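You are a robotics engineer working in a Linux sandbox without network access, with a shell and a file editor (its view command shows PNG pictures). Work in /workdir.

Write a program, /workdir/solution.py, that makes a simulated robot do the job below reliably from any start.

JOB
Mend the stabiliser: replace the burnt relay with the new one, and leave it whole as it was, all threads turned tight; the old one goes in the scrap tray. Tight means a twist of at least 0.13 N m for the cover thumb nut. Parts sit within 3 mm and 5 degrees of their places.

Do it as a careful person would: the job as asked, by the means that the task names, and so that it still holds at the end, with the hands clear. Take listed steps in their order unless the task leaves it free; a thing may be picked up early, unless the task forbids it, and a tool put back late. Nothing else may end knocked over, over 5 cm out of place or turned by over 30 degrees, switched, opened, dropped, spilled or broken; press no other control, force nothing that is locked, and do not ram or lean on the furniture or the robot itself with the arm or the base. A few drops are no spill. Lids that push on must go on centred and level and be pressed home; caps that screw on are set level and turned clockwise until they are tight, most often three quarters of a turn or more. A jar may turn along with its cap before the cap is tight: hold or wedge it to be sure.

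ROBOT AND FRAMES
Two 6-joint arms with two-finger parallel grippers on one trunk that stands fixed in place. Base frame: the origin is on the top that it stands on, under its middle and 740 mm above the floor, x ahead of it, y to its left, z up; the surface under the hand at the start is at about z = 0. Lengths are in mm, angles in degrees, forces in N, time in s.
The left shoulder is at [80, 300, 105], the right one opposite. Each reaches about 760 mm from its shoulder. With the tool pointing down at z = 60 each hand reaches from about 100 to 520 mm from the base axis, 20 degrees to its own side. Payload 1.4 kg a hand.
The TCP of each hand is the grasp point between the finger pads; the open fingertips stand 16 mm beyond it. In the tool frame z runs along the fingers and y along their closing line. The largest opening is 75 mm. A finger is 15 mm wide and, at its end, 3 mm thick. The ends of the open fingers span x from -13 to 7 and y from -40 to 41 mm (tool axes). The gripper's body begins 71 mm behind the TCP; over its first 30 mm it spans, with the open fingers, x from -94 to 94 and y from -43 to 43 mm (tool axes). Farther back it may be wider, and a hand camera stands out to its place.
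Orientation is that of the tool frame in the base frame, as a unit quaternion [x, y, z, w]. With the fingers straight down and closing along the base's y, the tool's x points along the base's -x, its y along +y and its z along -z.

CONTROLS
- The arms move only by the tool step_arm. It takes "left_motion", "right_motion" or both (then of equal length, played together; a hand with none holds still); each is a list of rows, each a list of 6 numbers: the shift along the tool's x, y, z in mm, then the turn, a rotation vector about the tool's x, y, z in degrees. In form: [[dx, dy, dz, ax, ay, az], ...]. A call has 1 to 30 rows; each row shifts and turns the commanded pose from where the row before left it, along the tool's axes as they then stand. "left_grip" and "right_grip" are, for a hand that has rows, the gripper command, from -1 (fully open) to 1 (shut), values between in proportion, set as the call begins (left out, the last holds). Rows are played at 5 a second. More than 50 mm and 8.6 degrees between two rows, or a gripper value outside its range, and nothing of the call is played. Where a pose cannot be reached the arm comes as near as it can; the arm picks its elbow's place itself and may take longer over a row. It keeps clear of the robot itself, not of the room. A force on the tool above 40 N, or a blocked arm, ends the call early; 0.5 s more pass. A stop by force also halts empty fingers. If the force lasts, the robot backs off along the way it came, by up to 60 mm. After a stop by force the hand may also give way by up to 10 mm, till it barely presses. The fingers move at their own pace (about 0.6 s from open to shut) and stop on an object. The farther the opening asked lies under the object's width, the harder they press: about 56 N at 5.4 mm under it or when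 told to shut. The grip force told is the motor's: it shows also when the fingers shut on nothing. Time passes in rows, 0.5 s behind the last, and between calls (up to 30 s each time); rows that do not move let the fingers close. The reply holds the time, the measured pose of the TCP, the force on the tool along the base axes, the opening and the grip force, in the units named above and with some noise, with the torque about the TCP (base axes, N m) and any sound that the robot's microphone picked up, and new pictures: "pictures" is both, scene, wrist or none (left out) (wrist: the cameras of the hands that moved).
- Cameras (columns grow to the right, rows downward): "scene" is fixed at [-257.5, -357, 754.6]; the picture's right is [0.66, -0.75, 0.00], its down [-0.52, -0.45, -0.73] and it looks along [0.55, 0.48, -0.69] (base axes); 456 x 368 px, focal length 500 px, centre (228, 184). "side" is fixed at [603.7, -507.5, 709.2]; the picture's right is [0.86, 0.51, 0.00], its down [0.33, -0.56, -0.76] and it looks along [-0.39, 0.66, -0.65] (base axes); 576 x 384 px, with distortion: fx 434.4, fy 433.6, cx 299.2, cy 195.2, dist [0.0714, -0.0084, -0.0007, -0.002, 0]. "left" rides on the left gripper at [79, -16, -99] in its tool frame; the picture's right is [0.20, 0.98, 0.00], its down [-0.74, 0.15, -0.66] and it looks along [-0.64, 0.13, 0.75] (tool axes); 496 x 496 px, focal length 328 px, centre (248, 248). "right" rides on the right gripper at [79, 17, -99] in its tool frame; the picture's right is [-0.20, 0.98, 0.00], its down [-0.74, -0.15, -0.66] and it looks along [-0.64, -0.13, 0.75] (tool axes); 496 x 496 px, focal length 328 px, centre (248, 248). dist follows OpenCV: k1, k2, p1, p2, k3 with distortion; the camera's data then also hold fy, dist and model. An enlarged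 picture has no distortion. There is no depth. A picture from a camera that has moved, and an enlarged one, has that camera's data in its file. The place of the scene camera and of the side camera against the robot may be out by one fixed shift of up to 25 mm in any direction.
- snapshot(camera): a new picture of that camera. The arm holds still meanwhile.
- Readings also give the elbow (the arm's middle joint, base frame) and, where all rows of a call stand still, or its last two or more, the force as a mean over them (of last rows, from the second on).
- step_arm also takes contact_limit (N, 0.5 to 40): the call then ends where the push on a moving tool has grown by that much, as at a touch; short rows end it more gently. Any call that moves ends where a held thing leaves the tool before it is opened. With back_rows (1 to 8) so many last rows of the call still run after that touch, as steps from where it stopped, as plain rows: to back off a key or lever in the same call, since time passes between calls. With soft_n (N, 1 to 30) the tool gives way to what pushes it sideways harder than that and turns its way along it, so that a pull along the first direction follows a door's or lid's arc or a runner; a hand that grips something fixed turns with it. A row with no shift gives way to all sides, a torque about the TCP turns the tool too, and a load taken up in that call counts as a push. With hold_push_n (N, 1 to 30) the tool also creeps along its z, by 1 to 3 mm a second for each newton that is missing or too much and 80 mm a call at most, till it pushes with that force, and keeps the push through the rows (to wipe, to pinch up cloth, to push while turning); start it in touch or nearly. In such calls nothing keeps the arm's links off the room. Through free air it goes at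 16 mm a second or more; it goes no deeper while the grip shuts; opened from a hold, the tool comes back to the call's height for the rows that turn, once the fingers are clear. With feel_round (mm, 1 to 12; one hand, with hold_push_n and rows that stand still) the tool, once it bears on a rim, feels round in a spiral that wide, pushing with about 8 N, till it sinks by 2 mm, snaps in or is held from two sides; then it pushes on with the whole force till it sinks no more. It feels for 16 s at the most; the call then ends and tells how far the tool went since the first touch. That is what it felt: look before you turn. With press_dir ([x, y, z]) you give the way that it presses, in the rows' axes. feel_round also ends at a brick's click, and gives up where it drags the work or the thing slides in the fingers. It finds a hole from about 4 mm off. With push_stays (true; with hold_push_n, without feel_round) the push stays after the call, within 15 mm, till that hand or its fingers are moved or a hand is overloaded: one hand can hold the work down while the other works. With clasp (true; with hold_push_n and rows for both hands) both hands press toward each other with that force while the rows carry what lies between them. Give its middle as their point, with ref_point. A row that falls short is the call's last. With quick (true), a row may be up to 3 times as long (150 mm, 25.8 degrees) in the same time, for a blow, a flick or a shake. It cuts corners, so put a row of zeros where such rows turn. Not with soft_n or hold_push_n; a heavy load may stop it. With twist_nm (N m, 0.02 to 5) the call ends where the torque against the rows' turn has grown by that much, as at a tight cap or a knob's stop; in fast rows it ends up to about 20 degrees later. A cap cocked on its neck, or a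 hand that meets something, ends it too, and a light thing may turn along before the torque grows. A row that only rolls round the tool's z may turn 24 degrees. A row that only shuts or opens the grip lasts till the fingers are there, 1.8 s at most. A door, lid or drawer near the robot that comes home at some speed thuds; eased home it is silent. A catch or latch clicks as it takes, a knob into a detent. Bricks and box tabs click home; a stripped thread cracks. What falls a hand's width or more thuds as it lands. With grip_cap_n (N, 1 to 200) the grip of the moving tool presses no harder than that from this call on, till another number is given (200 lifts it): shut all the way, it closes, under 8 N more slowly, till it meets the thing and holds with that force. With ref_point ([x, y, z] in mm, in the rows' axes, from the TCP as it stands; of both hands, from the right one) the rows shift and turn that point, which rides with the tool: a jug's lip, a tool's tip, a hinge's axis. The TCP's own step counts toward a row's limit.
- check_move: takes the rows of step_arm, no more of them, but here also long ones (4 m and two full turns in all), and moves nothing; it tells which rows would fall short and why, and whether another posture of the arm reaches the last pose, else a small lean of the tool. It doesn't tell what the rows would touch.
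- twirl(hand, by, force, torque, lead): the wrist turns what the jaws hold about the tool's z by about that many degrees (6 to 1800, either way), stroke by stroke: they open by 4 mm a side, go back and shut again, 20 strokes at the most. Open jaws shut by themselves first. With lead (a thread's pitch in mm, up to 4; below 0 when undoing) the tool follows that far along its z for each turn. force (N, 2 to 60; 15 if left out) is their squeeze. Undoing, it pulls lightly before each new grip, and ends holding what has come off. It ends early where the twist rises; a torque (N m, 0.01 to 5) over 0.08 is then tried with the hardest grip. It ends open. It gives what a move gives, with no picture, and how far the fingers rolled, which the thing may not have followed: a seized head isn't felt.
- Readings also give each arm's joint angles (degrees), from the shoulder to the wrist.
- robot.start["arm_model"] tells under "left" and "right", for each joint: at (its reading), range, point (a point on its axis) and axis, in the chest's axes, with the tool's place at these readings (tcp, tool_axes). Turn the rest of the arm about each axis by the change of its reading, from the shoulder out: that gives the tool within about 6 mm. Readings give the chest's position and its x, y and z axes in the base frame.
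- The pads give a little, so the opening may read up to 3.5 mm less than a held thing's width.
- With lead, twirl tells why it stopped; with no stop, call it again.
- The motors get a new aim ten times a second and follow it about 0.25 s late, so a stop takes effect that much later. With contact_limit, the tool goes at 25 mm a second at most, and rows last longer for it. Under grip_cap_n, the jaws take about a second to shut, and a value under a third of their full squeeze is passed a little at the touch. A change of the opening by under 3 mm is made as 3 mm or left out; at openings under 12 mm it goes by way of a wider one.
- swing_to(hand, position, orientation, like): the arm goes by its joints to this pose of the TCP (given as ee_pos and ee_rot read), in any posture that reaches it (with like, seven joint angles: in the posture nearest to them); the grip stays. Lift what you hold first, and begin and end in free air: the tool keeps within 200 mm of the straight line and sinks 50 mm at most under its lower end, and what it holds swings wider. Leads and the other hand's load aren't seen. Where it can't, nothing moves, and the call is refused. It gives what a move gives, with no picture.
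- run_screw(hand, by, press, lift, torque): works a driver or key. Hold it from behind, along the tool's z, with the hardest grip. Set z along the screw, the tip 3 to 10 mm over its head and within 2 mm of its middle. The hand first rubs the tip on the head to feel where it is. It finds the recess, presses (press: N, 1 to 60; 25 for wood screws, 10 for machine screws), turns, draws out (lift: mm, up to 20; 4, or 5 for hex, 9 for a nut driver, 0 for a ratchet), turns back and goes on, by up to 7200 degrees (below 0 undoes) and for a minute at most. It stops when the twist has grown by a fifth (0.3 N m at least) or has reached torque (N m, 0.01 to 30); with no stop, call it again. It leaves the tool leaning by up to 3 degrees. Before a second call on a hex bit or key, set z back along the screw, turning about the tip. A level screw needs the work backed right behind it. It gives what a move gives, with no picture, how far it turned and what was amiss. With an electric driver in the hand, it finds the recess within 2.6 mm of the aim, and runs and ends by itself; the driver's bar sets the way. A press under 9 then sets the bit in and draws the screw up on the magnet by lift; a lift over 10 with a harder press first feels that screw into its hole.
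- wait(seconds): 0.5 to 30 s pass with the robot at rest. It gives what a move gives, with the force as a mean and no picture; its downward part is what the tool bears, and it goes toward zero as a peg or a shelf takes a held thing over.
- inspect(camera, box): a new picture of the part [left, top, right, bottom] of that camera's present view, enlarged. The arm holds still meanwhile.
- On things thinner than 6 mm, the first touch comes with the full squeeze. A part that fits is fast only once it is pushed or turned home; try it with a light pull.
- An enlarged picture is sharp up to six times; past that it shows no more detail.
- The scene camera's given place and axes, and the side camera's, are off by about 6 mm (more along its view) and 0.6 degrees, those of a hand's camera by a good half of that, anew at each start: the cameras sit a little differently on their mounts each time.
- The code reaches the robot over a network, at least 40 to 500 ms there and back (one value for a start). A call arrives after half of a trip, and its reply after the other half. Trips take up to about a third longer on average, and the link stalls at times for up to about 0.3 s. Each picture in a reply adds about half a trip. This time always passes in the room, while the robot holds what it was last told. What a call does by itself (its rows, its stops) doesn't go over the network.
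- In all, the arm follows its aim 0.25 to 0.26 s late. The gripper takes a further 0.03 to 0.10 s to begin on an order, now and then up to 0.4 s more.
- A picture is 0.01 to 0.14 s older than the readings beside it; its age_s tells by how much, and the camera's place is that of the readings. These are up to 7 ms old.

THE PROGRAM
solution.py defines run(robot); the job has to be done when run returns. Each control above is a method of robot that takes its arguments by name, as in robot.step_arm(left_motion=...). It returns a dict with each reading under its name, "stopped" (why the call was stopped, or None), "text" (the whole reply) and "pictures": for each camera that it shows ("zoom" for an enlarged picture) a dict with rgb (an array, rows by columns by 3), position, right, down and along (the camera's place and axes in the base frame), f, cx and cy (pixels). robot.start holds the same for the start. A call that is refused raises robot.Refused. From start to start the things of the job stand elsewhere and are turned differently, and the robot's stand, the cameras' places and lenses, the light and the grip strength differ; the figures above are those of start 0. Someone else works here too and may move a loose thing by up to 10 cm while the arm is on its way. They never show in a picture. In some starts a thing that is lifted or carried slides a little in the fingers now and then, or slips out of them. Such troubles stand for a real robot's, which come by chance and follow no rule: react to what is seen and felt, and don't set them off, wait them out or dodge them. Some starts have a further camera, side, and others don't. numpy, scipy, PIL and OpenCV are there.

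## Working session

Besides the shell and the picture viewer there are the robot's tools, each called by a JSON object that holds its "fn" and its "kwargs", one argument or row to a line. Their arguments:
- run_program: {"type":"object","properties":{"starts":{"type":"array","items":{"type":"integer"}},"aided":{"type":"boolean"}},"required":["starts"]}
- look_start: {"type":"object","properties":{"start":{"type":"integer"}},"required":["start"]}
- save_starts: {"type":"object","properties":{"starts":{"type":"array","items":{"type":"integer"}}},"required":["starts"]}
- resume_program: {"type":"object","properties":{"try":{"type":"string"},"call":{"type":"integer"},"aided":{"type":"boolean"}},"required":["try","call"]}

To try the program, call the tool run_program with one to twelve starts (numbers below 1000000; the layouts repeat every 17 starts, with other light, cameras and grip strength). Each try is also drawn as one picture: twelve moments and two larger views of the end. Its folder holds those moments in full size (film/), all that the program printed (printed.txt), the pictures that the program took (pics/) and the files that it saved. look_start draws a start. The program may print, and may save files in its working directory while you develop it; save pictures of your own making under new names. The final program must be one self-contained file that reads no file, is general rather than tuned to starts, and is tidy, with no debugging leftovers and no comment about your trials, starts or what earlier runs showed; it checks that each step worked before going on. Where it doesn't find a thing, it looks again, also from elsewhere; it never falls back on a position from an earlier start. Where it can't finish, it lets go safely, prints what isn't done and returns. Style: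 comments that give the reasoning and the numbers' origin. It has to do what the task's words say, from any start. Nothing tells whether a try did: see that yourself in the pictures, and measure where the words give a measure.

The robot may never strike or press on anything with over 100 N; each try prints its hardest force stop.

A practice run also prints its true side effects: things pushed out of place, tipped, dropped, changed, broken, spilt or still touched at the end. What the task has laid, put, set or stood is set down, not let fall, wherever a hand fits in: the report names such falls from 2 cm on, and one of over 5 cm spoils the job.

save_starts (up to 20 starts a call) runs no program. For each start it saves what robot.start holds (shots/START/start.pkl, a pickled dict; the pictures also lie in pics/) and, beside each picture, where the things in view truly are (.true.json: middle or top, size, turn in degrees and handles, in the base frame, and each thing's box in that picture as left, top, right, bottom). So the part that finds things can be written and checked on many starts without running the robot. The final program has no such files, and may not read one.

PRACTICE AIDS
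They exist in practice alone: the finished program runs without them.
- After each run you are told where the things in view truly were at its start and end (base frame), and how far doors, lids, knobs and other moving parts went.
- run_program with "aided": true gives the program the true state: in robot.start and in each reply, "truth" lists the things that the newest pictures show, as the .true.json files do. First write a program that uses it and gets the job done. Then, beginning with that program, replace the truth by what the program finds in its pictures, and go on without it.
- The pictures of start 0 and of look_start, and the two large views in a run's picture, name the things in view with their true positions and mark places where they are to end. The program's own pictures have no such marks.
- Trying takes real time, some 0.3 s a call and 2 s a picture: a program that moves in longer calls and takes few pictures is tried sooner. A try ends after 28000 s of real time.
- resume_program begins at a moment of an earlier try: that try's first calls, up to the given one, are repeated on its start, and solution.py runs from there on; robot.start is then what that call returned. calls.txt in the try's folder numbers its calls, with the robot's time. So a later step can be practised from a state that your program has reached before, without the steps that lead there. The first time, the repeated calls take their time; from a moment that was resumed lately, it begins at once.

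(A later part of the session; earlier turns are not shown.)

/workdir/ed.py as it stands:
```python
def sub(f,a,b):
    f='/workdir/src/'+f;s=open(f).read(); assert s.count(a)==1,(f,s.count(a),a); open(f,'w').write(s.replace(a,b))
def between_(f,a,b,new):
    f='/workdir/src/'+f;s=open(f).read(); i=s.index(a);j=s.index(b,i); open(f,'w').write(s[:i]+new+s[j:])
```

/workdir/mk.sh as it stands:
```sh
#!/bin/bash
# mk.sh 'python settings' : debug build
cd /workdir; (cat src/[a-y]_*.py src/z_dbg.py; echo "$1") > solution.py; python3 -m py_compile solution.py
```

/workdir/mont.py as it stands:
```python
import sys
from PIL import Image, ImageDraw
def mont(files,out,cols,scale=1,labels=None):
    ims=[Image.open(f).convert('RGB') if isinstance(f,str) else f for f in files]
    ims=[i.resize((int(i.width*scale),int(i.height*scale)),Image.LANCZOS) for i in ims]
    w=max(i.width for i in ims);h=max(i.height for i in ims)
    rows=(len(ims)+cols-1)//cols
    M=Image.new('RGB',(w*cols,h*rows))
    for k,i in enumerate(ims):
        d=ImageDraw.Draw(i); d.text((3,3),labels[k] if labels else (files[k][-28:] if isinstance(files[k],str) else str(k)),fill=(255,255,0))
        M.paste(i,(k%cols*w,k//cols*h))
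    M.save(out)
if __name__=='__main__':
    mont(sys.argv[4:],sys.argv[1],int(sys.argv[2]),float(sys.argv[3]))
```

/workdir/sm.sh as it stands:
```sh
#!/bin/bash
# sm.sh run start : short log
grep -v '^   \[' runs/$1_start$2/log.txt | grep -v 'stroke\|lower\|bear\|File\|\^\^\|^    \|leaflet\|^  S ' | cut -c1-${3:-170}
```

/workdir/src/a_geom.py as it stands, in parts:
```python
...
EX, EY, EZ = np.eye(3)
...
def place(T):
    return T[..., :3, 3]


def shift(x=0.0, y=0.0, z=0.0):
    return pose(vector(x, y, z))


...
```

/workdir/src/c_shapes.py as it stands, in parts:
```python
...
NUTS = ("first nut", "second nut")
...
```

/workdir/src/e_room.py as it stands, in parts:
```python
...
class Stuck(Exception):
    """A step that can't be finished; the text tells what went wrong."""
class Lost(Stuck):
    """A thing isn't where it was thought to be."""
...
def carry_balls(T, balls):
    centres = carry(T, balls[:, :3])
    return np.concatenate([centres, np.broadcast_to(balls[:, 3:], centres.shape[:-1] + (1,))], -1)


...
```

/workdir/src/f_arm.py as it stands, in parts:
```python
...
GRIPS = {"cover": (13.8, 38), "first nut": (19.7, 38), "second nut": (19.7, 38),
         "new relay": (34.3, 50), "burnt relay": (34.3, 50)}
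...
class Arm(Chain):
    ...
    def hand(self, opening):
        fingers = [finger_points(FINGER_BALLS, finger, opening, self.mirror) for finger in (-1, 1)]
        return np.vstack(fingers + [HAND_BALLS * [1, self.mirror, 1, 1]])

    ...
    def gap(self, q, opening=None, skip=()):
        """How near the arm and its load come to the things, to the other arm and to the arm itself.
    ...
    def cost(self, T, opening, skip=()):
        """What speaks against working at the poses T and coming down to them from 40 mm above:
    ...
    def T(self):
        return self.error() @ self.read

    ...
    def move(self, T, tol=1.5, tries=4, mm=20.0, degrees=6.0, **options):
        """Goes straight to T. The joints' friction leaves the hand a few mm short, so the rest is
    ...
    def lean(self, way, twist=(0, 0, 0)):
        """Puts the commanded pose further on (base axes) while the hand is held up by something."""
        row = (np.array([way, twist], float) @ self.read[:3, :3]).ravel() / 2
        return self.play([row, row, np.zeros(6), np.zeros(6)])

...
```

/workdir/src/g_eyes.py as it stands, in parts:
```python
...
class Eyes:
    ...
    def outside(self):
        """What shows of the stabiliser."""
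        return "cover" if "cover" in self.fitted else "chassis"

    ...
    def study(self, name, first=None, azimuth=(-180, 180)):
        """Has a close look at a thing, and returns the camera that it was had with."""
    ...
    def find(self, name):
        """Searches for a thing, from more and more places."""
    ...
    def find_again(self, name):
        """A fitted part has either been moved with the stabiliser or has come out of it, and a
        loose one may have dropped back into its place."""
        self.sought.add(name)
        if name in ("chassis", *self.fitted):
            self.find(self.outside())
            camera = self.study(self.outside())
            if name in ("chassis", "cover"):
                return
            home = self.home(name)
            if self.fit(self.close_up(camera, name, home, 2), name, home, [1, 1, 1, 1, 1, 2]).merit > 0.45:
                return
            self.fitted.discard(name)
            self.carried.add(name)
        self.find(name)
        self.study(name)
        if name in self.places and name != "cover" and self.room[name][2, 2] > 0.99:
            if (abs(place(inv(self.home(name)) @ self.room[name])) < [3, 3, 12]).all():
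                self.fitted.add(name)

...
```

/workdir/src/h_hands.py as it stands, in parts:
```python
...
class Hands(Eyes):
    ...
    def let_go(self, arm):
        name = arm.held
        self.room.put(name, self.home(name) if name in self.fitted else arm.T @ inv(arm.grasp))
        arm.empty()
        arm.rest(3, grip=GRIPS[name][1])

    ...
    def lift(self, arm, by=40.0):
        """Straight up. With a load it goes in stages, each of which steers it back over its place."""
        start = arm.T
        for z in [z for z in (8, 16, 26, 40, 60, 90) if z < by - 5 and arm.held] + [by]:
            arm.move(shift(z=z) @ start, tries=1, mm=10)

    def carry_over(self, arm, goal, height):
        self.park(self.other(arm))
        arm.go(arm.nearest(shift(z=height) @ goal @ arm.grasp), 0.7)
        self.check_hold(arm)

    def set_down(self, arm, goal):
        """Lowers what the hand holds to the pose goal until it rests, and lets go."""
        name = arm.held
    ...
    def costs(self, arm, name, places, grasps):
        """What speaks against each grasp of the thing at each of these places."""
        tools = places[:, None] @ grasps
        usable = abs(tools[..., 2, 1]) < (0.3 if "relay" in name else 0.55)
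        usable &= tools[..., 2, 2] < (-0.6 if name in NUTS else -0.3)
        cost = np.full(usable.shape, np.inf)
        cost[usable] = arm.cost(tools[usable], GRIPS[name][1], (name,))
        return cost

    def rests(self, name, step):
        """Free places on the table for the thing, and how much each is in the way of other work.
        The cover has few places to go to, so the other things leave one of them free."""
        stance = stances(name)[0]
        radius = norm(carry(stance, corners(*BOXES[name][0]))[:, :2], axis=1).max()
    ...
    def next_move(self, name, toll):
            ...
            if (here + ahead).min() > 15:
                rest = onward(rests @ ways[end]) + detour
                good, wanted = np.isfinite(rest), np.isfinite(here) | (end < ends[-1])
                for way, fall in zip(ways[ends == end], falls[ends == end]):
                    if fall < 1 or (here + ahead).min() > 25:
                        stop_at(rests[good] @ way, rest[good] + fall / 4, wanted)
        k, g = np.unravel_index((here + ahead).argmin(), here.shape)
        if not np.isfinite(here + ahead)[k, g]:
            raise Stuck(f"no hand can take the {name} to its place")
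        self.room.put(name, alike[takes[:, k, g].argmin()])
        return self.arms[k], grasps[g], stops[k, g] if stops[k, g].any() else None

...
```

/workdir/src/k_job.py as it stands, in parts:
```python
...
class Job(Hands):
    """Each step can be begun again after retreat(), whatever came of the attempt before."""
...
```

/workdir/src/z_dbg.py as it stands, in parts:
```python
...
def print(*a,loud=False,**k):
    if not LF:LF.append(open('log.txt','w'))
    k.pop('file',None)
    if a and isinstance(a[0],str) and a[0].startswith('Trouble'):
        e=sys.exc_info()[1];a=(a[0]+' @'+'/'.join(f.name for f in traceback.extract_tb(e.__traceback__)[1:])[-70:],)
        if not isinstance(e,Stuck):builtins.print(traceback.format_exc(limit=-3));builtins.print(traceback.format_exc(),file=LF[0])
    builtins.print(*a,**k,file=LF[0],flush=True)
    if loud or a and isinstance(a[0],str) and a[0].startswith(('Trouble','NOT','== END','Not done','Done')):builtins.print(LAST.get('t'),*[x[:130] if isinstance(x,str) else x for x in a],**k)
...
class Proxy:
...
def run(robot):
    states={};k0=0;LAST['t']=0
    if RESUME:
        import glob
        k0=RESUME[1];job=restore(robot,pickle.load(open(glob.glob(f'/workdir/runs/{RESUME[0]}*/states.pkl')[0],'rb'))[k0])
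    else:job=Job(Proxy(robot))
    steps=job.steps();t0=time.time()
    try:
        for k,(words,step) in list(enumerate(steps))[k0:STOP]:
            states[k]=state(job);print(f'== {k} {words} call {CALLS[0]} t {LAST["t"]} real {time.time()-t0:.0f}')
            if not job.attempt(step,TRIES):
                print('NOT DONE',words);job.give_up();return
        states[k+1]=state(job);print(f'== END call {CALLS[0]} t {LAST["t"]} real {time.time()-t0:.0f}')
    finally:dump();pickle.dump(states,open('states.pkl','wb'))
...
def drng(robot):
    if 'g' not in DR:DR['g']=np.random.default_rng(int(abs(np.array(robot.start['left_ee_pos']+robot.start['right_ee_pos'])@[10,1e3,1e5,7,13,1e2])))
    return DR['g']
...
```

```bash
cd /workdir && grep -n "scrap/carry_over/go" runs/042_start85/steps.txt | sed 's/[lr][a-z]* joints allow a turn[^/]*//' | cut -c1-380; grep -h "out of reach" runs/04[0-5]_*/steps.txt | grep -o "^[0-9]* [0-9.]* [^ ]*\|: the [a-z' 0-9]*;\|: [a-z' 0-9]*;" | sed 's/^[0-9]* [0-9.]* //' | paste - - | sort | uniq -c | sort -rn | head -30
```

```text
266:327 501.4 scrap/carry_over/go r n11 p[292.4, -266.6, 151.2] f[0.1, -0.9, 0.9] o34.3 q[-13 -10   0 112  72  70  43] | 
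267:328 504.2 scrap/carry_over/go r n11 p[298.2, -192.3, 98.2] f[0.4, -0.4, 0.2] o34.3 q[ -7   2   0 125  63  52  77] | 
276:343 525.6 scrap/carry_over/go r n19 p[247.1, -294.3, 168.5] f[1.5, -3.8, 1.9] o34.3 q[ 22 -21   0 113  78 104 -34] | right hand out of reach, approached as far as the arm can: row 19 (row 19: the arm would meet the other arm; short by 4.0 mm and 4.0 degrees) / 
277:344 526.5 scrap/carry_over/go r n19 p[247.1, -294.4, 168.4] f[1.5, -2.8, 1.8] o34.3 q[ 22 -21   0 113  78 104 -34] | right hand out of reach, approached as far as the arm can: row 1 (row 1: the arm would meet the other arm; short by 10.0 mm and 5.0 degrees) / 
291:358 548.8 scrap/carry_over/go r n18 p[250.3, -289.5, 167.3] f[0.7, -0.5, 1.3] o34.3 q[ 22 -20   0 113  78 103 -35] | 
292:359 553.0 scrap/carry_over/go r n18 p[226.3, -215.4, 109.6] f[0.1, -0.8, 0.9] o34.3 q[ 61 -17   0 130  73 113 -69] | 
    129 pull/bear	: the arm would meet the robot's body;
     69 : the arm would meet the robot's body;	pull/bear
     24 : the arm would meet the other arm;	plug/fetch/pick/lower
     11 : the arm would meet the other arm;	scrap/set_down/lower
      9 screw_on/stroke/roll	screw_on/stroke/roll
      9 plug/fetch/pick/lower	: the arm would meet the other arm;
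      8 pull/hold_down/keep_bearing/bear	: the arm would meet the robot's body;
      4 : the arm would meet the robot's body;	plug/fetch/leave/stand_up/insert/move
      4 : the arm would meet the other arm;	recover/retreat/park_both/park/go
      4 : the arm would meet the other arm;	plug/fetch/pick/move
      3 plug/fetch/leave/stand_up/insert/move	: the arm would meet the robot's body;
      2 scrap/carry_over/go	: the arm would meet the other arm;
      2 put_cover_on/let_go/rest	: the arm can't take that pose from this posture;
      2 plug/fetch/pick/move	: the arm would meet the robot's body;
      2 : the arm would meet the robot's body;	plug/fetch/pick/lower
      2 : the arm would meet the other arm;	recover/retreat/lift/move
      1 recover/retreat/lift/move	: the arm would meet the other arm;
      1 recover/retreat/ease/bear	plug/fetch/pick/go
      1 pull/park_both/park/go	: the arm can't take that pose from this posture;
      1 plug/fetch/pick/lower	: the arm would meet the robot's body;
      1 plug/fetch/leave/stand_up/insert/move	plug/fetch/leave/stand_up/insert/carry_over/go
      1 plug/fetch/leave/stand_up/insert/lower	: the arm would meet the robot's body;
      1 plug/fetch/leave/stand_up/insert/carry_over/go	put_cover_on/insert/carry_over/go
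      1 plug/fetch/leave/stand_up/insert/carry_over/go	pull/bear
      1 plug/fetch/leave/set_down/carry_over/go	: the arm would meet the other arm;
      1 e_cover_off/put_aside/leave/set_down/carry_over/go	ake_cover_off/put_aside/leave/set_down/let_go/rest
      1 ake_cover_off/put_aside/leave/set_down/let_go/rest	: the arm can't take that pose from this posture;
      1 : the arm would meet the robot's body;	recover/retreat/lift/move
      1 : the arm would meet the robot's body;	recover/empty_hands/put_aside/leave/set_down/lower
      1 : the arm would meet the robot's body;	pull/go
```

```bash
cd /workdir && cp -r src old/src_049 && python3 - <<'E'
exec(open('/workdir/ed.py').read())
sub('h_hands.py','''            arm.move(shift(z=z) @ start, tries=1, mm=10)

    def carry_over''','''            arm.move(shift(z=z) @ start, tries=1, mm=10)
            # The first stage may go into winding the joints up. No part weighs as much as 10 N.
            if arm.held and z > 8 and arm.force[2] < -10 and arm.T[2, 3] < start[2, 3] + z / 4:
                name = arm.held
                arm.lean(-z * EZ)
                self.let_go(arm)
                raise Lost(name, "is caught on something")

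    def carry_over''')
sub('h_hands.py','''        cost[usable] = arm.cost(tools[usable], GRIPS[name][1], (name,))
        return cost
''','''        cost[usable] = arm.cost(tools[usable], GRIPS[name][1], (name,))
        # Nothing may stand between the thing and the open fingers either, as a stud might.
        usable = np.isfinite(cost)
        shut = carry_balls(tools[usable], arm.hand(GRIPS[name][0] + 3))
        cost[usable] += np.where(self.room.gap(shut, (name, "table")) > 0, 0, np.inf)
        return cost
''')
sub('g_eyes.py','''        """A fitted part has either been moved with the stabiliser or has come out of it, and a
        loose one may have dropped back into its place."""
        self.sought.add(name)
        if name in ("chassis", *self.fitted):
            self.find(self.outside())
            camera = self.study(self.outside())
            if name in ("chassis", "cover"):
                return
            home = self.home(name)
''','''        """A fitted part has either been moved with the stabiliser or has come out of it, and a
        loose one may have dropped back into its place. A nut can be told from its twin only if
        the stabiliser's place is sure."""
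        self.sought.add(name)
        if name in ("chassis", *self.fitted, *NUTS):
            self.find(self.outside())
            camera = self.study(self.outside())
        if name in ("chassis", *self.fitted):
            if name in ("chassis", "cover"):
                return
            home = self.home(name)
''')
E
cat x/b5.py | head -30; cat x/bench.py | head -40
```

```text
exec(open('x/bench.py').read())
import time,sys
from multiprocessing import Pool
def one(n):
    o=[f'L{n}'];t0=time.time()
    j,t=job_for(n,n+1,False)
    j.spare_a_place();o.append(f'spared {j.spared[:2]}')
    j,t=job_for(n,n+1)
    try:
        if n>=0:raise Stuck("-")
        a,g,press,f=j.plan_pull();o.append(f'pull {a.side[0]} {gs(g)} f{f:.0f} tray {j.tray_costs(a,g[None])[1].min():.1f} ({time.time()-t0:.0f}s)')
    except Stuck as e:o.append(str(e))
    j.fitted.discard('burnt relay');j.room.take('burnt relay')
    for _ in range(5):
        t0=time.time()
        try:a,g,stop=j.next_move('new relay',j.socket_toll)
        except Stuck as e:o.append(str(e));break
        q=a.solve(j.room['new relay']@g)[0]
        o.append(f'{a.side[0]} {gs(g)} own{a.own_gap(q,50,("arms",)):.0f} -> {None if stop is None else place(stop).round()} ({time.time()-t0:.0f}s)')
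        if stop is None:break
        j.room.put('new relay',stop)
    return ' | '.join(o)
for r in Pool(2).map(one,range(17)):print(r)
from dev import *
import pickle,json,time
def job_for(n,seed=0,opened=True):
    S=pickle.load(open(f'shots/{n}/start.pkl','rb'))
    class R: start=S
    j=Job(R);r=np.random.default_rng(seed);t={}
    for f in glob.glob(f'shots/{n}/pics/*.true.json'):
        for x in json.load(open(f))['things']:t[x['name']]=x
    P=lambda k,dy=90:shift(*t[k]['centre'][:2])@spin(z=t[k]['yaw']+dy)
    j.put('chassis',P('voltage stabiliser'))
    j.put('tray',P('scrap tray'));j.put('holder',P('relay holder') if 'relay holder' in t else j.room['chassis']@shift(-30,200))
    j.put_leaflet(P('leaflet')@shift(-94)@LEAFLET_LEAN,6)
    REL={0:(359,175,20),1:(7,127,-131),2:(22,-100,-1),3:(355,173,133),4:(314,220,80),5:(327,178,161),6:(44,100,-78),7:(229,220,128),8:(329,-51,-89),9:(303,280,1),10:(263,338,153),11:(109,83,164),12:(104,117,0),13:(284,257,-14),14:(321,210,156),15:(131,231,-5),16:(94,168,178)}[n]
    j.put('new relay',shift(*REL[:2])@spin(z=REL[2]-90)@stances('new relay')[0])
    j.surveyed=True
    for a in j.arms:
        if seed:a.set_errors(r.normal(size=11)*[0.5, 0.5, 0.5, 2, 1.5, 2.5, 1.2, 1.2, 1.2, 0.25, 0.4])
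        a.q=a.solve(a.facing(a.base + 190 * bearing(a.mirror * 18) + 230 * EZ, 22))[0];a.read=a.forward(a.q)
    if opened:
        for k in('cover',*NUTS):j.fitted.discard(k);j.room.take(k)
        j.places['new relay']=SEAT
    return j,t
def gs(g):return f'b{between(g[:3,2],-EZ):.0f} {place(g).round()}'
```

```bash
cd /workdir && head -20 dev.py; time python3 -c "exec(open('x/b5.py').read())"
```

```text
import glob,pickle,sys
from PIL import Image
from mont import mont
exec(''.join(open(f).read() for f in sorted(glob.glob('/workdir/src/[a-y]_*.py'))))
np.set_printoptions(precision=2,suppress=True,linewidth=170)
def show(view,items,sc=1,gamma=.7):
    im=(255*(np.clip(view.rgb,0,255)/255.)**gamma).astype(np.uint8)
    im[(view.hidden>0)&(cv2.erode(view.hidden,np.ones((3,3)))==0)]=(255,0,255)
    if sc!=1: im=cv2.resize(im,None,fx=sc,fy=sc,interpolation=cv2.INTER_CUBIC)
    for shape,T in items:
        loc=inv(view.T)@T
        f=edge_profiles(view,loc,shape(inv(loc)[:3,3]),8)
        if f is None: continue
        off,tr=edge_offsets(f[0],f[1],1.5)
        for uv,o,t in zip(f[4],off,tr):
            col=(0,255,0) if t>0 and abs(o)<1.2 else (255,0,0)
            cv2.circle(im,tuple(int(x) for x in ((uv+.5)*sc-.5)*16),14,col,-1,cv2.LINE_AA,4)
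    return Image.fromarray(im)
def load(r): return pickle.load(open(glob.glob(f'/workdir/runs/{r}*/log.pkl')[0],'rb'))
def keepmask(view,T,edges):
L0 | spared [ 400. -500.] | - | l b90 [-0. -5. 29.] own195 -> [310. 388.  18.] (3s) | l b50 [-0. -4. 32.] own111 -> [223. 210.  24.] (1s) | l b20 [ 0.  2. 34.] own59 -> None (0s)
L1 | spared [ 350. -500.] | - | r b80 [-0. -5. 30.] own22 -> [ 200. -315.   18.] (1s) | l b50 [-0. -4. 32.] own31 -> [173. 260.  24.] (0s) | l b20 [-2.  0. 34.] own26 -> None (0s)
L2 | spared [450. 350.] | - | l b60 [-0. -4. 32.] own32 -> [223. 110.  24.] (1s) | r b10 [-0. -1. 34.] own94 -> None (0s)
L3 | spared [350. 500.] | - | l b50 [-0. -4. 32.] own98 -> [223. 210.  24.] (1s) | r b20 [-2.  0. 34.] own55 -> None (0s)
L4 | spared [ 400. -500.] | - | l b50 [-0. -4. 32.] own134 -> [223. 210.  24.] (1s) | l b20 [ 0.  2. 34.] own53 -> None (0s)
L5 | spared [400. 500.] | - | l b50 [-0. -4. 32.] own55 -> [223. 210.  24.] (1s) | r b30 [-2.  0. 33.] own48 -> None (0s)
L6 | spared [400. 500.] | - | r b90 [ -0. -22.  26.] own12 -> [ 95. 114.  18.] (3s) | r b50 [-0. -4. 32.] own22 -> [223. 110.  24.] (1s) | r b10 [-0. -1. 34.] own95 -> None (0s)
L7 | spared [450. 450.] | - | l b100 [-0. -5. 28.] own29 -> [305. 286.  17.] (5s) | l b60 [-0. -4. 32.] own92 -> [223. 110.  24.] (1s) | r b10 [-0. -1. 34.] own93 -> None (0s)
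L8 | spared [ 350. -500.] | - | r b90 [-0. -5. 29.] own194 -> [ 400. -285.   18.] (3s) | r b60 [-0. -4. 32.] own214 -> [173. 210.  24.] (1s) | l b0 [ 0. -0. 34.] own14 -> None (0s)
L9 | spared [500. 500.] | - | l b90 [-0. -5. 29.] own86 -> [310. 388.  18.] (3s) | l b50 [-0. -4. 32.] own105 -> [223. 210.  24.] (1s) | l b20 [ 0.  2. 34.] own55 -> None (0s)
L10 | spared [ 400. -450.] | - | l b90 [-0. -5. 29.] own36 -> [313. 392.  18.] (2s) | l b50 [-0. -4. 32.] own57 -> [173. 260.  24.] (1s) | l b30 [-3.  0. 33.] own19 -> None (0s)
L11 | spared [400. 450.] | - | l b50 [ -0. -10.  34.] own13 -> [223. 110.  24.] (1s) | r b10 [-0. -1. 34.] own100 -> None (0s)
L12 | spared [ 400. -500.] | - | r b100 [-0. -5. 28.] own24 -> [113.  92.  18.] (4s) | l b50 [-0. -4. 32.] own23 -> [223. 210.  24.] (1s) | l b20 [ 0.  2. 34.] own55 -> None (0s)
L13 | spared [ 350. -500.] | - | l b100 [-0. -5. 28.] own61 -> [213. 492.  18.] (1s) | l b50 [-0. -4. 32.] own63 -> [173. 260.  24.] (1s) | l b20 [-2.  0. 34.] own31 -> None (0s)
L14 | spared [ 400. -500.] | - | l b50 [-0. -4. 32.] own38 -> [223. 210.  24.] (1s) | r b30 [-2.  0. 33.] own52 -> None (0s)
L15 | spared [350. 500.] | - | l b60 [ -0. -11.  32.] own11 -> [223. 210.  24.] (1s) | l b0 [ 0. -0. 34.] own58 -> None (0s)
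L16 | spared [450. 450.] | - | no hand can take the new relay to its place
real	0m38.090s
user	1m6.882s
sys	0m6.069s
```

```bash
cd /workdir && python3 - <<'E'
exec(open('/workdir/ed.py').read())
sub('h_hands.py','''raise Stuck(f"no hand can take the {name} to its place")''','''raise Lost(name, "lies where no hand can take it")''')
sub('z_dbg.py','''    else:job=Job(Proxy(robot))
''','''    else:
        st=dict(robot.start)
        if NOSIDE and drng(robot).random()<NOSIDE:st['pictures']={k:v for k,v in st['pictures'].items() if k!='side'};print('no side',loud=True)
        job=Job(Proxy(robot,st))
''')
sub('z_dbg.py','TRIES=5','TRIES=6;NOSIDE=0')
E
./mk.sh 'NOSIDE=0.6'; awk 'length>120{print FILENAME": "FNR": "length}' src/[a-y]_*.py
```

```text
src/c_shapes.py: 44: 121
src/f_arm.py: 140: 126
src/f_arm.py: 155: 124
src/f_arm.py: 437: 121
src/f_arm.py: 438: 122
src/g_eyes.py: 207: 122
src/k_job.py: 206: 122
src/k_job.py: 296: 127
```

{"fn": "run_program", "kwargs": {
  "starts": [106,107,108,109,110,111,112,113,114,115,116,117],
  "aided": true
}}

```text
start 106: the program ran to its end; ended at 1048 s after 661 calls; force stops 0; side effects: none; picture: runs/050_start106/film.png
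truly, at the start (base frame, mm): stabiliser cover middle [253.0, 10.0, 99.0], turned -90.0 degrees; new relay middle [314.0, 220.0, 18.0], turned 80.0 degrees; cover thumb nut middle [289.0, -62.0, 129.0], turned -90.0 degrees; cover thumb nut middle [217.0, 82.0, 129.0], turned -90.0 degrees; scrap top [238.0, -220.0, 4.0], turned -90.0 degrees; relay holder middle [223.0, 210.0, 10.0], turned -90.0 degrees; scrap tray middle [238.0, -220.0, 13.0], turned -90.0 degrees; leaflet middle [500.0, 74.0, 133.0], turned -75.0 degrees; voltage stabiliser middle [253.0, 10.0, 67.0], turned -90.0 degrees
truly, at the end (base frame, mm): stabiliser cover middle [252.0, 9.0, 99.0], turned -90.0 degrees; new relay middle [241.0, -36.0, 81.0], turned -90.0 degrees; cover thumb nut middle [289.0, -62.0, 128.0], turned -92.0 degrees; cover thumb nut middle [217.0, 82.0, 128.0], turned -54.0 degrees; burnt relay middle [238.0, -216.0, 22.0], turned -89.0 degrees; scrap top [238.0, -220.0, 4.0], turned -90.0 degrees; scrap tray middle [238.0, -220.0, 13.0], turned -90.0 degrees; relay holder middle [220.0, 209.0, 10.0], turned -90.0 degrees; voltage stabiliser middle [253.0, 10.0, 67.0], turned -90.0 degrees; leaflet middle [500.0, 74.0, 133.0], turned -75.0 degrees
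0 no side
1047.9 == END call 661 t 1047.9 real 1206

start 107: the program ran to its end; ended at 1231 s after 673 calls; force stops 0; side effects: none; picture: runs/050_start107/film.png
truly, at the start (base frame, mm): stabiliser cover middle [253.0, 10.0, 99.0], turned -90.0 degrees; new relay middle [327.0, 178.0, 18.0], turned 161.0 degrees; cover thumb nut middle [289.0, -62.0, 129.0], turned -90.0 degrees; cover thumb nut middle [217.0, 82.0, 129.0], turned -90.0 degrees; scrap top [238.0, -220.0, 4.0], turned -90.0 degrees; scrap tray middle [238.0, -220.0, 13.0], turned -90.0 degrees; relay holder middle [223.0, 210.0, 10.0], turned -90.0 degrees; leaflet middle [558.0, 61.0, 133.0], turned -77.0 degrees; voltage stabiliser middle [253.0, 10.0, 67.0], turned -90.0 degrees
truly, at the end (base frame, mm): stabiliser cover middle [252.0, 10.0, 99.0], turned -90.0 degrees; new relay middle [241.0, -36.0, 81.0], turned -90.0 degrees; cover thumb nut middle [289.0, -62.0, 128.0], turned -94.0 degrees; cover thumb nut middle [217.0, 82.0, 128.0], turned -8.0 degrees; burnt relay middle [239.0, -206.0, 22.0], turned -89.0 degrees; scrap top [238.0, -219.0, 4.0], turned -90.0 degrees; scrap tray middle [238.0, -219.0, 13.0], turned -90.0 degrees; relay holder middle [222.0, 208.0, 10.0], turned -90.0 degrees; voltage stabiliser middle [253.0, 10.0, 67.0], turned -90.0 degrees
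1230.3 == END call 673 t 1230.3 real 1328

start 108: the program ran to its end; ended at 1095 s after 744 calls; force stops 0; side effects: none; picture: runs/050_start108/film.png
truly, at the start (base frame, mm): stabiliser cover middle [253.0, -90.0, 99.0], turned -90.0 degrees; new relay middle [44.0, 100.0, 18.0], turned -78.0 degrees; cover thumb nut middle [289.0, -162.0, 129.0], turned -90.0 degrees; cover thumb nut middle [217.0, -18.0, 129.0], turned -90.0 degrees; scrap top [238.0, -320.0, 4.0], turned -90.0 degrees; scrap tray middle [238.0, -320.0, 13.0], turned -90.0 degrees; voltage stabiliser middle [253.0, -90.0, 67.0], turned -90.0 degrees; relay holder middle [223.0, 110.0, 10.0], turned -90.0 degrees; leaflet middle [533.0, 7.0, 133.0], turned -85.0 degrees
truly, at the end (base frame, mm): stabiliser cover middle [252.0, -90.0, 99.0], turned -90.0 degrees; new relay middle [241.0, -136.0, 81.0], turned -90.0 degrees; cover thumb nut middle [289.0, -162.0, 128.0], turned -61.0 degrees; cover thumb nut middle [217.0, -18.0, 128.0], turned -59.0 degrees; burnt relay middle [243.0, -311.0, 22.0], turned -120.0 degrees; scrap top [238.0, -320.0, 4.0], turned -90.0 degrees; scrap tray middle [238.0, -320.0, 13.0], turned -90.0 degrees; relay holder middle [224.0, 110.0, 10.0], turned -90.0 degrees; voltage stabiliser middle [253.0, -90.0, 67.0], turned -90.0 degrees
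0 no side
1094.8 == END call 744 t 1094.8 real 1277

start 109: the program ran to its end; ended at 1066 s after 749 calls; force stops 0; side effects: none; picture: runs/050_start109/film.png
truly, at the start (base frame, mm): stabiliser cover middle [253.0, -90.0, 99.0], turned -90.0 degrees; new relay middle [229.0, 220.0, 18.0], turned 128.0 degrees; cover thumb nut middle [289.0, -162.0, 129.0], turned -90.0 degrees; cover thumb nut middle [217.0, -18.0, 129.0], turned -90.0 degrees; scrap top [238.0, -320.0, 4.0], turned -90.0 degrees; leaflet middle [522.0, -188.0, 133.0], turned -74.0 degrees; scrap tray middle [238.0, -320.0, 13.0], turned -90.0 degrees; voltage stabiliser middle [253.0, -90.0, 67.0], turned -90.0 degrees; relay holder middle [223.0, 110.0, 10.0], turned -90.0 degrees
truly, at the end (base frame, mm): stabiliser cover middle [253.0, -90.0, 99.0], turned -90.0 degrees; new relay middle [241.0, -136.0, 81.0], turned -90.0 degrees; cover thumb nut middle [289.0, -162.0, 129.0], turned -54.0 degrees; cover thumb nut middle [217.0, -18.0, 129.0], turned -70.0 degrees; scrap top [238.0, -319.0, 4.0], turned -90.0 degrees; scrap tray middle [238.0, -319.0, 13.0], turned -90.0 degrees; relay holder middle [224.0, 108.0, 10.0], turned -90.0 degrees; voltage stabiliser middle [253.0, -90.0, 67.0], turned -90.0 degrees; leaflet middle [522.0, -188.0, 133.0], turned -74.0 degrees
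1065.8 == END call 749 t 1065.8 real 1247

start 110: the program ran to its end; ended at 1320 s after 718 calls; force stops 0; side effects: none; picture: runs/050_start110/film.png
truly, at the start (base frame, mm): stabiliser cover middle [203.0, 10.0, 99.0], turned -90.0 degrees; new relay middle [329.0, -51.0, 18.0], turned -89.0 degrees; cover thumb nut middle [239.0, -62.0, 129.0], turned -90.0 degrees; cover thumb nut middle [167.0, 82.0, 129.0], turned -90.0 degrees; scrap top [188.0, -220.0, 4.0], turned -90.0 degrees; scrap tray middle [188.0, -220.0, 13.0], turned -90.0 degrees; relay holder middle [173.0, 210.0, 10.0], turned -90.0 degrees; leaflet middle [531.0, 65.0, 133.0], turned -94.0 degrees; voltage stabiliser middle [203.0, 10.0, 67.0], turned -90.0 degrees
truly, at the end (base frame, mm): stabiliser cover middle [202.0, 10.0, 99.0], turned -90.0 degrees; new relay middle [191.0, -36.0, 81.0], turned -90.0 degrees; cover thumb nut middle [239.0, -62.0, 128.0], turned -84.0 degrees; cover thumb nut middle [167.0, 82.0, 128.0], turned -24.0 degrees; burnt relay middle [194.0, -225.0, 22.0], turned 44.0 degrees; scrap top [188.0, -220.0, 4.0], turned -90.0 degrees; scrap tray middle [188.0, -220.0, 13.0], turned -90.0 degrees; relay holder middle [171.0, 207.0, 10.0], turned -90.0 degrees; voltage stabiliser middle [203.0, 10.0, 67.0], turned -90.0 degrees; leaflet middle [531.0, 65.0, 133.0], turned -94.0 degrees
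1319.3 == END call 718 t 1319.3 real 1405

start 111: the program ran to its end; ended at 192 s after 143 calls; force stops 0; side effects: none; picture: runs/050_start111/film.png
truly, at the start (base frame, mm): stabiliser cover middle [253.0, 10.0, 99.0], turned -90.0 degrees; new relay middle [303.0, 280.0, 18.0], turned 1.0 degrees; cover thumb nut middle [289.0, -62.0, 129.0], turned -90.0 degrees; cover thumb nut middle [217.0, 82.0, 129.0], turned -90.0 degrees; scrap top [238.0, -220.0, 4.0], turned -90.0 degrees; scrap tray middle [238.0, -220.0, 13.0], turned -90.0 degrees; relay holder middle [223.0, 210.0, 10.0], turned -90.0 degrees; voltage stabiliser middle [253.0, 10.0, 67.0], turned -90.0 degrees; leaflet middle [601.0, -28.0, 133.0], turned -97.0 degrees
truly, at the end (base frame, mm): stabiliser cover middle [253.0, 10.0, 99.0], turned -90.0 degrees; new relay middle [303.0, 280.0, 18.0], turned 1.0 degrees; cover thumb nut middle [289.0, -62.0, 129.0], turned -90.0 degrees; cover thumb nut middle [217.0, 82.0, 129.0], turned -90.0 degrees; scrap top [238.0, -220.0, 4.0], turned -90.0 degrees; scrap tray middle [238.0, -220.0, 13.0], turned -90.0 degrees; relay holder middle [223.0, 210.0, 10.0], turned -90.0 degrees; voltage stabiliser middle [253.0, 10.0, 67.0], turned -90.0 degrees
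0 no side
31.0 Trouble: the left hand gets no sight of the stabiliser. @survey/w/calibrate_arms
61.9 Trouble: the left hand gets no sight of the stabiliser. @survey/w/calibrate_arms
92.6 Trouble: the left hand gets no sight of the stabiliser. @survey/w/calibrate_arms
123.4 Trouble: the left hand gets no sight of the stabiliser. @survey/w/calibrate_arms
154.3 Trouble: the left hand gets no sight of the stabiliser. @survey/w/calibrate_arms
184.8 Trouble: the left hand gets no sight of the stabiliser. @survey/w/calibrate_arms
184.8 NOT DONE survey the table

start 112: the program ran to its end; ended at 1160 s after 749 calls; force stops 0; side effects: none; picture: runs/050_start112/film.png
truly, at the start (base frame, mm): stabiliser cover middle [203.0, 60.0, 99.0], turned -90.0 degrees; new relay middle [263.0, 338.0, 18.0], turned 153.0 degrees; cover thumb nut middle [239.0, -12.0, 129.0], turned -90.0 degrees; cover thumb nut middle [167.0, 132.0, 129.0], turned -90.0 degrees; scrap top [188.0, -170.0, 4.0], turned -90.0 degrees; relay holder middle [173.0, 260.0, 10.0], turned -90.0 degrees; leaflet middle [515.0, 53.0, 133.0], turned -93.0 degrees; scrap tray middle [188.0, -170.0, 13.0], turned -90.0 degrees; voltage stabiliser middle [203.0, 60.0, 67.0], turned -90.0 degrees
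truly, at the end (base frame, mm): stabiliser cover middle [203.0, 60.0, 99.0], turned -90.0 degrees; new relay middle [191.0, 14.0, 81.0], turned -90.0 degrees; cover thumb nut middle [239.0, -12.0, 128.0], turned 101.0 degrees; cover thumb nut middle [167.0, 132.0, 128.0], turned -66.0 degrees; burnt relay middle [203.0, -172.0, 22.0], turned 74.0 degrees; scrap top [189.0, -170.0, 4.0], turned -90.0 degrees; relay holder middle [171.0, 259.0, 10.0], turned -90.0 degrees; scrap tray middle [189.0, -170.0, 13.0], turned -90.0 degrees; voltage stabiliser middle [203.0, 60.0, 67.0], turned -90.0 degrees; leaflet middle [515.0, 53.0, 133.0], turned -93.0 degrees
0 no side
583.2 Trouble: the new relay doesn't show in its place. @plug/fetch/pick/confirm
1159.5 == END call 749 t 1159.5 real 1312

start 113: the program ran to its end; ended at 1104 s after 742 calls; force stops 0; side effects: none; picture: runs/050_start113/film.png
truly, at the start (base frame, mm): stabiliser cover middle [253.0, -90.0, 99.0], turned -90.0 degrees; new relay middle [109.0, 83.0, 18.0], turned 164.0 degrees; cover thumb nut middle [289.0, -162.0, 129.0], turned -90.0 degrees; cover thumb nut middle [217.0, -18.0, 129.0], turned -90.0 degrees; scrap top [238.0, -320.0, 4.0], turned -90.0 degrees; scrap tray middle [238.0, -320.0, 13.0], turned -90.0 degrees; voltage stabiliser middle [253.0, -90.0, 67.0], turned -90.0 degrees; relay holder middle [223.0, 110.0, 10.0], turned -90.0 degrees; leaflet middle [580.0, -45.0, 133.0], turned -87.0 degrees
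truly, at the end (base frame, mm): stabiliser cover middle [252.0, -90.0, 99.0], turned -90.0 degrees; new relay middle [241.0, -136.0, 81.0], turned -90.0 degrees; cover thumb nut middle [289.0, -162.0, 128.0], turned 119.0 degrees; cover thumb nut middle [217.0, -18.0, 128.0], turned 109.0 degrees; burnt relay middle [239.0, -314.0, 22.0], turned -107.0 degrees; scrap top [238.0, -320.0, 4.0], turned -90.0 degrees; scrap tray middle [238.0, -320.0, 13.0], turned -90.0 degrees; voltage stabiliser middle [253.0, -90.0, 67.0], turned -90.0 degrees; relay holder middle [224.0, 106.0, 10.0], turned -90.0 degrees
703.1 Trouble: the cover doesn't show in its place. @put_cover_on/fetch/pick/confirm
1104.5 == END call 742 t 1104.5 real 1297

start 114: the program ran to its end; ended at 1616 s after 917 calls; force stops 0; side effects: none; picture: runs/050_start114/film.png
truly, at the start (base frame, mm): stabiliser cover middle [253.0, 10.0, 99.0], turned -90.0 degrees; new relay middle [104.0, 117.0, 18.0], turned 0.0 degrees; cover thumb nut middle [289.0, -62.0, 129.0], turned -90.0 degrees; cover thumb nut middle [217.0, 82.0, 129.0], turned -90.0 degrees; scrap top [238.0, -220.0, 4.0], turned -90.0 degrees; scrap tray middle [238.0, -220.0, 13.0], turned -90.0 degrees; relay holder middle [223.0, 210.0, 10.0], turned -90.0 degrees; leaflet middle [572.0, 52.0, 133.0], turned -71.0 degrees; voltage stabiliser middle [253.0, 10.0, 67.0], turned -90.0 degrees
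truly, at the end (base frame, mm): stabiliser cover middle [253.0, 9.0, 99.0], turned -90.0 degrees; cover thumb nut middle [289.0, -62.0, 128.0], turned -92.0 degrees; burnt relay middle [238.0, -214.0, 22.0], turned -15.0 degrees; scrap top [236.0, -217.0, 4.0], turned -89.0 degrees; scrap tray middle [236.0, -217.0, 13.0], turned -89.0 degrees; relay holder middle [219.0, 212.0, 10.0], turned -89.0 degrees; voltage stabiliser middle [253.0, 10.0, 67.0], turned -90.0 degrees
285.4 Trouble: the first nut slipped out of the fingers. @<lambda>/undo/lift/move/follow/trace/play/play
656.1 Trouble: the burnt relay slipped out of the fingers. @pull/w/bear/trace/play/play
1393.1 Trouble: the second nut slipped out of the fingers. @<lambda>/screw_on/insert/carry_over/go/follow/trace/play/play
1616.0 == END call 917 t 1616.0 real 1724

start 115: the program ran to its end; ended at 1122 s after 712 calls; force stops 0; side effects: none; picture: runs/050_start115/film.png
truly, at the start (base frame, mm): stabiliser cover middle [203.0, 60.0, 99.0], turned -90.0 degrees; new relay middle [284.0, 257.0, 18.0], turned -14.0 degrees; cover thumb nut middle [239.0, -12.0, 129.0], turned -90.0 degrees; cover thumb nut middle [167.0, 132.0, 129.0], turned -90.0 degrees; scrap top [188.0, -170.0, 4.0], turned -90.0 degrees; relay holder middle [173.0, 260.0, 10.0], turned -90.0 degrees; leaflet middle [451.0, 164.0, 133.0], turned -91.0 degrees; voltage stabiliser middle [203.0, 60.0, 67.0], turned -90.0 degrees; scrap tray middle [188.0, -170.0, 13.0], turned -90.0 degrees
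truly, at the end (base frame, mm): stabiliser cover middle [203.0, 61.0, 99.0], turned -90.0 degrees; new relay middle [191.0, 14.0, 81.0], turned -89.0 degrees; cover thumb nut middle [239.0, -12.0, 128.0], turned 127.0 degrees; cover thumb nut middle [167.0, 132.0, 128.0], turned 37.0 degrees; burnt relay middle [195.0, -170.0, 22.0], turned 76.0 degrees; scrap top [190.0, -170.0, 4.0], turned -90.0 degrees; relay holder middle [171.0, 255.0, 10.0], turned -91.0 degrees; scrap tray middle [190.0, -170.0, 13.0], turned -90.0 degrees; leaflet middle [451.0, 164.0, 133.0], turned -91.0 degrees; voltage stabiliser middle [203.0, 60.0, 67.0], turned -90.0 degrees
0 no side
1121.9 == END call 712 t 1121.9 real 1287

start 116: the program ran to its end; ended at 1175 s after 736 calls; force stops 0; side effects: none; picture: runs/050_start116/film.png
truly, at the start (base frame, mm): stabiliser cover middle [253.0, 10.0, 99.0], turned -90.0 degrees; new relay middle [321.0, 210.0, 18.0], turned 156.0 degrees; cover thumb nut middle [289.0, -62.0, 129.0], turned -90.0 degrees; cover thumb nut middle [217.0, 82.0, 129.0], turned -90.0 degrees; scrap top [238.0, -220.0, 4.0], turned -90.0 degrees; scrap tray middle [238.0, -220.0, 13.0], turned -90.0 degrees; relay holder middle [223.0, 210.0, 10.0], turned -90.0 degrees; leaflet middle [474.0, -10.0, 133.0], turned -90.0 degrees; voltage stabiliser middle [253.0, 10.0, 67.0], turned -90.0 degrees
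truly, at the end (base frame, mm): stabiliser cover middle [254.0, 11.0, 99.0], turned -90.0 degrees; new relay middle [241.0, -36.0, 81.0], turned -89.0 degrees; cover thumb nut middle [289.0, -62.0, 128.0], turned 33.0 degrees; cover thumb nut middle [217.0, 82.0, 129.0], turned -40.0 degrees; scrap top [238.0, -220.0, 4.0], turned -90.0 degrees; scrap tray middle [238.0, -220.0, 13.0], turned -90.0 degrees; relay holder middle [221.0, 207.0, 10.0], turned -90.0 degrees; voltage stabiliser middle [253.0, 10.0, 67.0], turned -90.0 degrees; leaflet middle [474.0, -10.0, 133.0], turned -90.0 degrees
0 no side
1175.3 == END call 736 t 1175.3 real 1338

start 117: the program ran to its end; ended at 1084 s after 768 calls; force stops 0; side effects: none; picture: runs/050_start117/film.png
truly, at the start (base frame, mm): stabiliser cover middle [253.0, 10.0, 99.0], turned -90.0 degrees; new relay middle [131.0, 231.0, 18.0], turned -5.0 degrees; cover thumb nut middle [289.0, -62.0, 129.0], turned -90.0 degrees; cover thumb nut middle [217.0, 82.0, 129.0], turned -90.0 degrees; scrap top [238.0, -220.0, 4.0], turned -90.0 degrees; scrap tray middle [238.0, -220.0, 13.0], turned -90.0 degrees; leaflet middle [499.0, -105.0, 133.0], turned -85.0 degrees; relay holder middle [223.0, 210.0, 10.0], turned -90.0 degrees; voltage stabiliser middle [253.0, 10.0, 67.0], turned -90.0 degrees
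truly, at the end (base frame, mm): stabiliser cover middle [254.0, 11.0, 99.0], turned -90.0 degrees; new relay middle [241.0, -36.0, 81.0], turned -90.0 degrees; cover thumb nut middle [289.0, -62.0, 128.0], turned 89.0 degrees; cover thumb nut middle [217.0, 82.0, 128.0], turned -12.0 degrees; burnt relay middle [238.0, -209.0, 22.0], turned -93.0 degrees; scrap top [238.0, -220.0, 4.0], turned -90.0 degrees; scrap tray middle [238.0, -220.0, 13.0], turned -90.0 degrees; relay holder middle [225.0, 207.0, 10.0], turned -90.0 degrees; leaflet middle [499.0, -105.0, 133.0], turned -85.0 degrees; voltage stabiliser middle [253.0, 10.0, 67.0], turned -90.0 degrees
0 no side
1084.3 == END call 768 t 1084.3 real 1260
```

```bash
cd /workdir; head -30 runs/050_start111/log.txt | cut -c1-200; echo; ./sm.sh 050 114; grep -h "leaflet" runs/050_*/log.txt | grep truth | cut -c1-140
```

```text
no side
== 0 survey the table call 0 t 0 real 0
   [0] survey/find_mount  1.0 84 [-7.6  1.5  5.3  0.1 -0.  -0. ]
   [1] survey/find_mount  0.96 84 [ 0.5  0.2 -0.9  0.1 -0.1 -0.1]
   [28] identify scene cover [492.  -84.   45.6] 0.24 101 [468.2 -28.4  83.8] 0
   [55] identify scene cover [ 524.  -640.    45.6] 0.71 63 [ 530.3 -688.    83.8] 0
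  found cover 10.0 [ 530.3 -688.    83.8] -89 truth ([253.0, 10.0, 99.0], -90.0, 0)
  leaflet [613.5 -23.8   0. ] -96 truth ([601.0, -28.0, 133.0], -97.0, 0)
Trouble: the left hand gets no sight of the stabiliser. @survey/w/calibrate_arms
   [61] survey/find_mount  1.0 84 [-0.   0.   0.1  0.  -0.   0. ]
   [62] survey/find_mount  0.96 84 [-0. -0. -0. -0. -0. -0.]
   [89] identify scene cover [ 528.  -640.    45.6] 0.63 63 [ 534.5 -685.    83.8] 0
  found cover 42.4 [ 534.5 -685.    83.8] -89 truth ([253.0, 10.0, 99.0], -90.0, 0)
  leaflet [599.5  -9.8   0. ] -96 truth ([601.0, -28.0, 133.0], -97.0, 0)
Trouble: the left hand gets no sight of the stabiliser. @survey/w/calibrate_arms
   [95] survey/find_mount  1.0 84 [ 0.  0.  0.  0. -0.  0.]
   [96] survey/find_mount  0.98 84 [-0. -0.  0. -0. -0. -0.]
   [123] identify scene cover [ 528.  -640.    45.6] 0.72 60 [ 527.5 -690.1   83.8] 0
  found cover 73.5 [ 527.5 -690.1   83.8] -89 truth ([253.0, 10.0, 99.0], -90.0, 0)
  leaflet [599.5  -9.8   0. ] -96 truth ([601.0, -28.0, 133.0], -97.0, 0)
Trouble: the left hand gets no sight of the stabiliser. @survey/w/calibrate_arms
   [129] survey/find_mount  1.0 84 [-0.  0.  0.  0. -0.  0.]
   [130] survey/find_mount  0.96 84 [ 0. -0.  0.  0. -0. -0.]
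   [157] identify scene cover [ 528.  -640.    45.6] 0.7 60 [ 535.9 -692.3   83.8] 0
  found cover 104.2 [ 535.9 -692.3   83.8] -89 truth ([253.0, 10.0, 99.0], -90.0, 0)
  leaflet [613.5 -23.8   0. ] -96 truth ([601.0, -28.0, 133.0], -97.0, 0)
Trouble: the left hand gets no sight of the stabiliser. @survey/w/calibrate_arms
   [163] survey/find_mount  1.0 84 [ 0.  0. -0.  0. -0.  0.]
   [164] survey/find_mount  0.99 84 [ 0. -0. -0. -0.  0. -0.]
   [191] identify scene cover [ 528.  -640.    45.6] 0.68 61 [ 525.1 -685.2   83.8] 0

== 0 survey the table call 0 t 0 real 0
  found cover 12.2 [258.6  -4.7  83.8] 0 truth ([253.0, 10.0, 99.0], -90.0, 0)
== 1 find the parts call 77 t 139.4 real 115
  found holder 145.5 [222.9 210.   10. ] 0 truth ([223.0, 210.0, 10.0], -90.0, 0)
  found tray 145.5 [ 245.6 -229.1    2. ] 1 truth ([238.0, -220.0, 13.0], -90.0, 0)
  found new relay 145.5 [113.  119.2  17.5] 0 truth ([104.0, 117.0, 18.0], 0.0, 90)
== 2 undo the first nut call 99 t 169.9 real 162
Trouble: the first nut slipped out of the fingers. @<lambda>/undo/lift/move/follow/trace/play/play
  found cover 296.1 [254.   11.2  83.8] 0 truth ([253.0, 10.0, 99.0], -90.0, 0)
  found first nut 304.5 [225.6  52.6 128.5] 176 truth 
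  move first nut left b145 [-6.1  0.  -5.5] None
  set down [350.  350.   12.9] 180
== 3 undo the second nut call 203 t 370.9 real 409
  set down [ 400. -200.    0.] 0
== 4 take the cover off call 273 t 515.3 real 579
  move cover right b30 [  0.   0. 146.] None
  set down [ 500.  -450.   -45.6] 0
== 5 look inside call 309 t 567.6 real 634
   key 0.82   key -0.01   key -0.05   key 0.03 -> burnt relay 1 ([241.0, -36.0, 81.0], -90.0, 0)
== 6 pull the burnt relay call 322 t 588.7 real 649
  pull right b20 [-1.7  0.  33.7]
  press [  6.4  31.5 102. ] 44.0 23 22.4 1
  found chassis 670.8 [250.8  11.9  23. ] 0 truth ([253.0, 10.0, 67.0], -90.0, 0)
  found burnt relay 682.2 [291.4 -15.7  65.9] -24 truth ([296.0, -26.0, 64.0], -24.0, 90)
== 7 put it in the scrap tray call 383 t 704.3 real 794
  move burnt relay right b140 [ -0.  -14.1   9.1] None
  set down [ 236.  -234.    21.5] 90
== 8 plug the new relay in call 425 t 781.6 real 879
  move new relay left b90 [-0. -5. 29.] [113.3  92.3  17.5]
  set down [113.3  92.3  17.5] 90
  move new relay left b50 [-0.  -3.8 32.2] [223.1 210.1  24. ]
   key 0.61   key 0.26   key 0.29   key 0.32 -> new relay 136 ([221.0, 210.0, 40.0], 45.0, 0)
  move new relay left b20 [ 0.   1.7 33.7] None
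== 9 put the cover on call 558 t 982.1 real 1081
  move cover right b30 [  0.   0. 146.] None
  move cover right b30 [  0.   0. 146.] None
== 10 tighten the first nut call 613 t 1061.1 real 1154
  move first nut left b145 [-6.1  0.  -5.5] [295.1 404.1  13.3]
  set down [295.1 404.1  13.3] 100
  move first nut left b60 [-9.1  0.  13.7] [298.7 401.1   1.9]
  set down [298.7 401.1   1.9] 15
  move first nut left b0 [-0.  0. 19.] None
  tight True 0.06 0.31 19.3 17
== 11 tighten the second nut call 770 t 1361.0 real 1474
  move second nut right b0 [-0.  0. 19.] None
   ! 1393.1 stopped in row 6 (right hand): the held thing left the tool; the commanded pose is now the measured one  screw_on/insert/carry_over/go
Trouble: the second nut slipped out of the fingers. @<lambda>/screw_on/insert/carry_over/go/follow/trace/play/play
  found cover 1402.4 [254.   10.2  83.8] 0 truth ([253.0, 10.0, 99.0], -90.0, 0)
  found second nut 1410.9 [ 300.1 -191.6    6.5] 11 truth 
  move second nut right b0 [-0.  0. 19.] None
  tight True 0.05 0.34 19.9 0
== 12 clear the hands call 912 t 1604.7 real 1718
== END call 917 t 1616.0 real 1724
  leaflet [497.4  71.   -0. ] -72 truth ([500.0, 74.0, 133.0], -75.0, 0)
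  leaflet [502.   74.5  -0.3] -75 truth ([500.0, 74.0, 133.0], -75.0, 0)
  leaflet [555.9  61.5   0. ] -78 truth ([558.0, 61.0, 133.0], -77.0, 0)
  leaflet [558.   60.1   1.7] -78 truth ([558.0, 61.0, 133.0], -77.0, 0)
  leaflet [544.  14.  -0.] -90 truth ([533.0, 7.0, 133.0], -85.0, 0)
  leaflet [534.8   7.2  -0.4] -86 truth ([533.0, 7.0, 133.0], -85.0, 0)
  leaflet [ 527.9 -190.5    0. ] -78 truth ([522.0, -188.0, 133.0], -74.0, 0)
  leaflet [ 523.9 -188.7    1.5] -74 truth ([522.0, -188.0, 133.0], -74.0, 0)
  leaflet [529.5  60.2   0. ] -96 truth ([531.0, 65.0, 133.0], -94.0, 0)
  leaflet [532.   68.3  -0.1] -93 truth ([531.0, 65.0, 133.0], -94.0, 0)
  leaflet [613.5 -23.8   0. ] -96 truth ([601.0, -28.0, 133.0], -97.0, 0)
  leaflet [599.5  -9.8   0. ] -96 truth ([601.0, -28.0, 133.0], -97.0, 0)
  leaflet [599.5  -9.8   0. ] -96 truth ([601.0, -28.0, 133.0], -97.0, 0)
  leaflet [613.5 -23.8   0. ] -96 truth ([601.0, -28.0, 133.0], -97.0, 0)
  leaflet [599.5  -9.8   0. ] -96 truth ([601.0, -28.0, 133.0], -97.0, 0)
  leaflet [613.5 -23.8   0. ] -96 truth ([601.0, -28.0, 133.0], -97.0, 0)
  leaflet [501.5  46.2   0. ] -96 truth ([515.0, 53.0, 133.0], -93.0, 0)
  leaflet [517.1  54.7  -0.9] -94 truth ([515.0, 53.0, 133.0], -93.0, 0)
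  leaflet [572. -42.  -0.] -90 truth ([580.0, -45.0, 133.0], -87.0, 0)
  leaflet [581.6 -47.6   0.5] -87 truth ([580.0, -45.0, 133.0], -87.0, 0)
  leaflet [567.4  57.   -0. ] -72 truth ([572.0, 52.0, 133.0], -71.0, 0)
  leaflet [573.9  53.   -0.6] -71 truth ([572.0, 52.0, 133.0], -71.0, 0)
  leaflet [417.5 163.8   0. ] -84 truth ([451.0, 164.0, 133.0], -91.0, 0)
  leaflet [451.5 165.5   0.8] -91 truth ([451.0, 164.0, 133.0], -91.0, 0)
  leaflet [446. -42.  -0.] -90 truth ([474.0, -10.0, 133.0], -90.0, 0)
  leaflet [471.8 -10.1   2.4] -91 truth ([474.0, -10.0, 133.0], -90.0, 0)
  leaflet [ 474. -112.   -0.] -90 truth ([499.0, -105.0, 133.0], -85.0, 0)
  leaflet [ 498.5 -108.2    0.2] -86 truth ([499.0, -105.0, 133.0], -85.0, 0)
```

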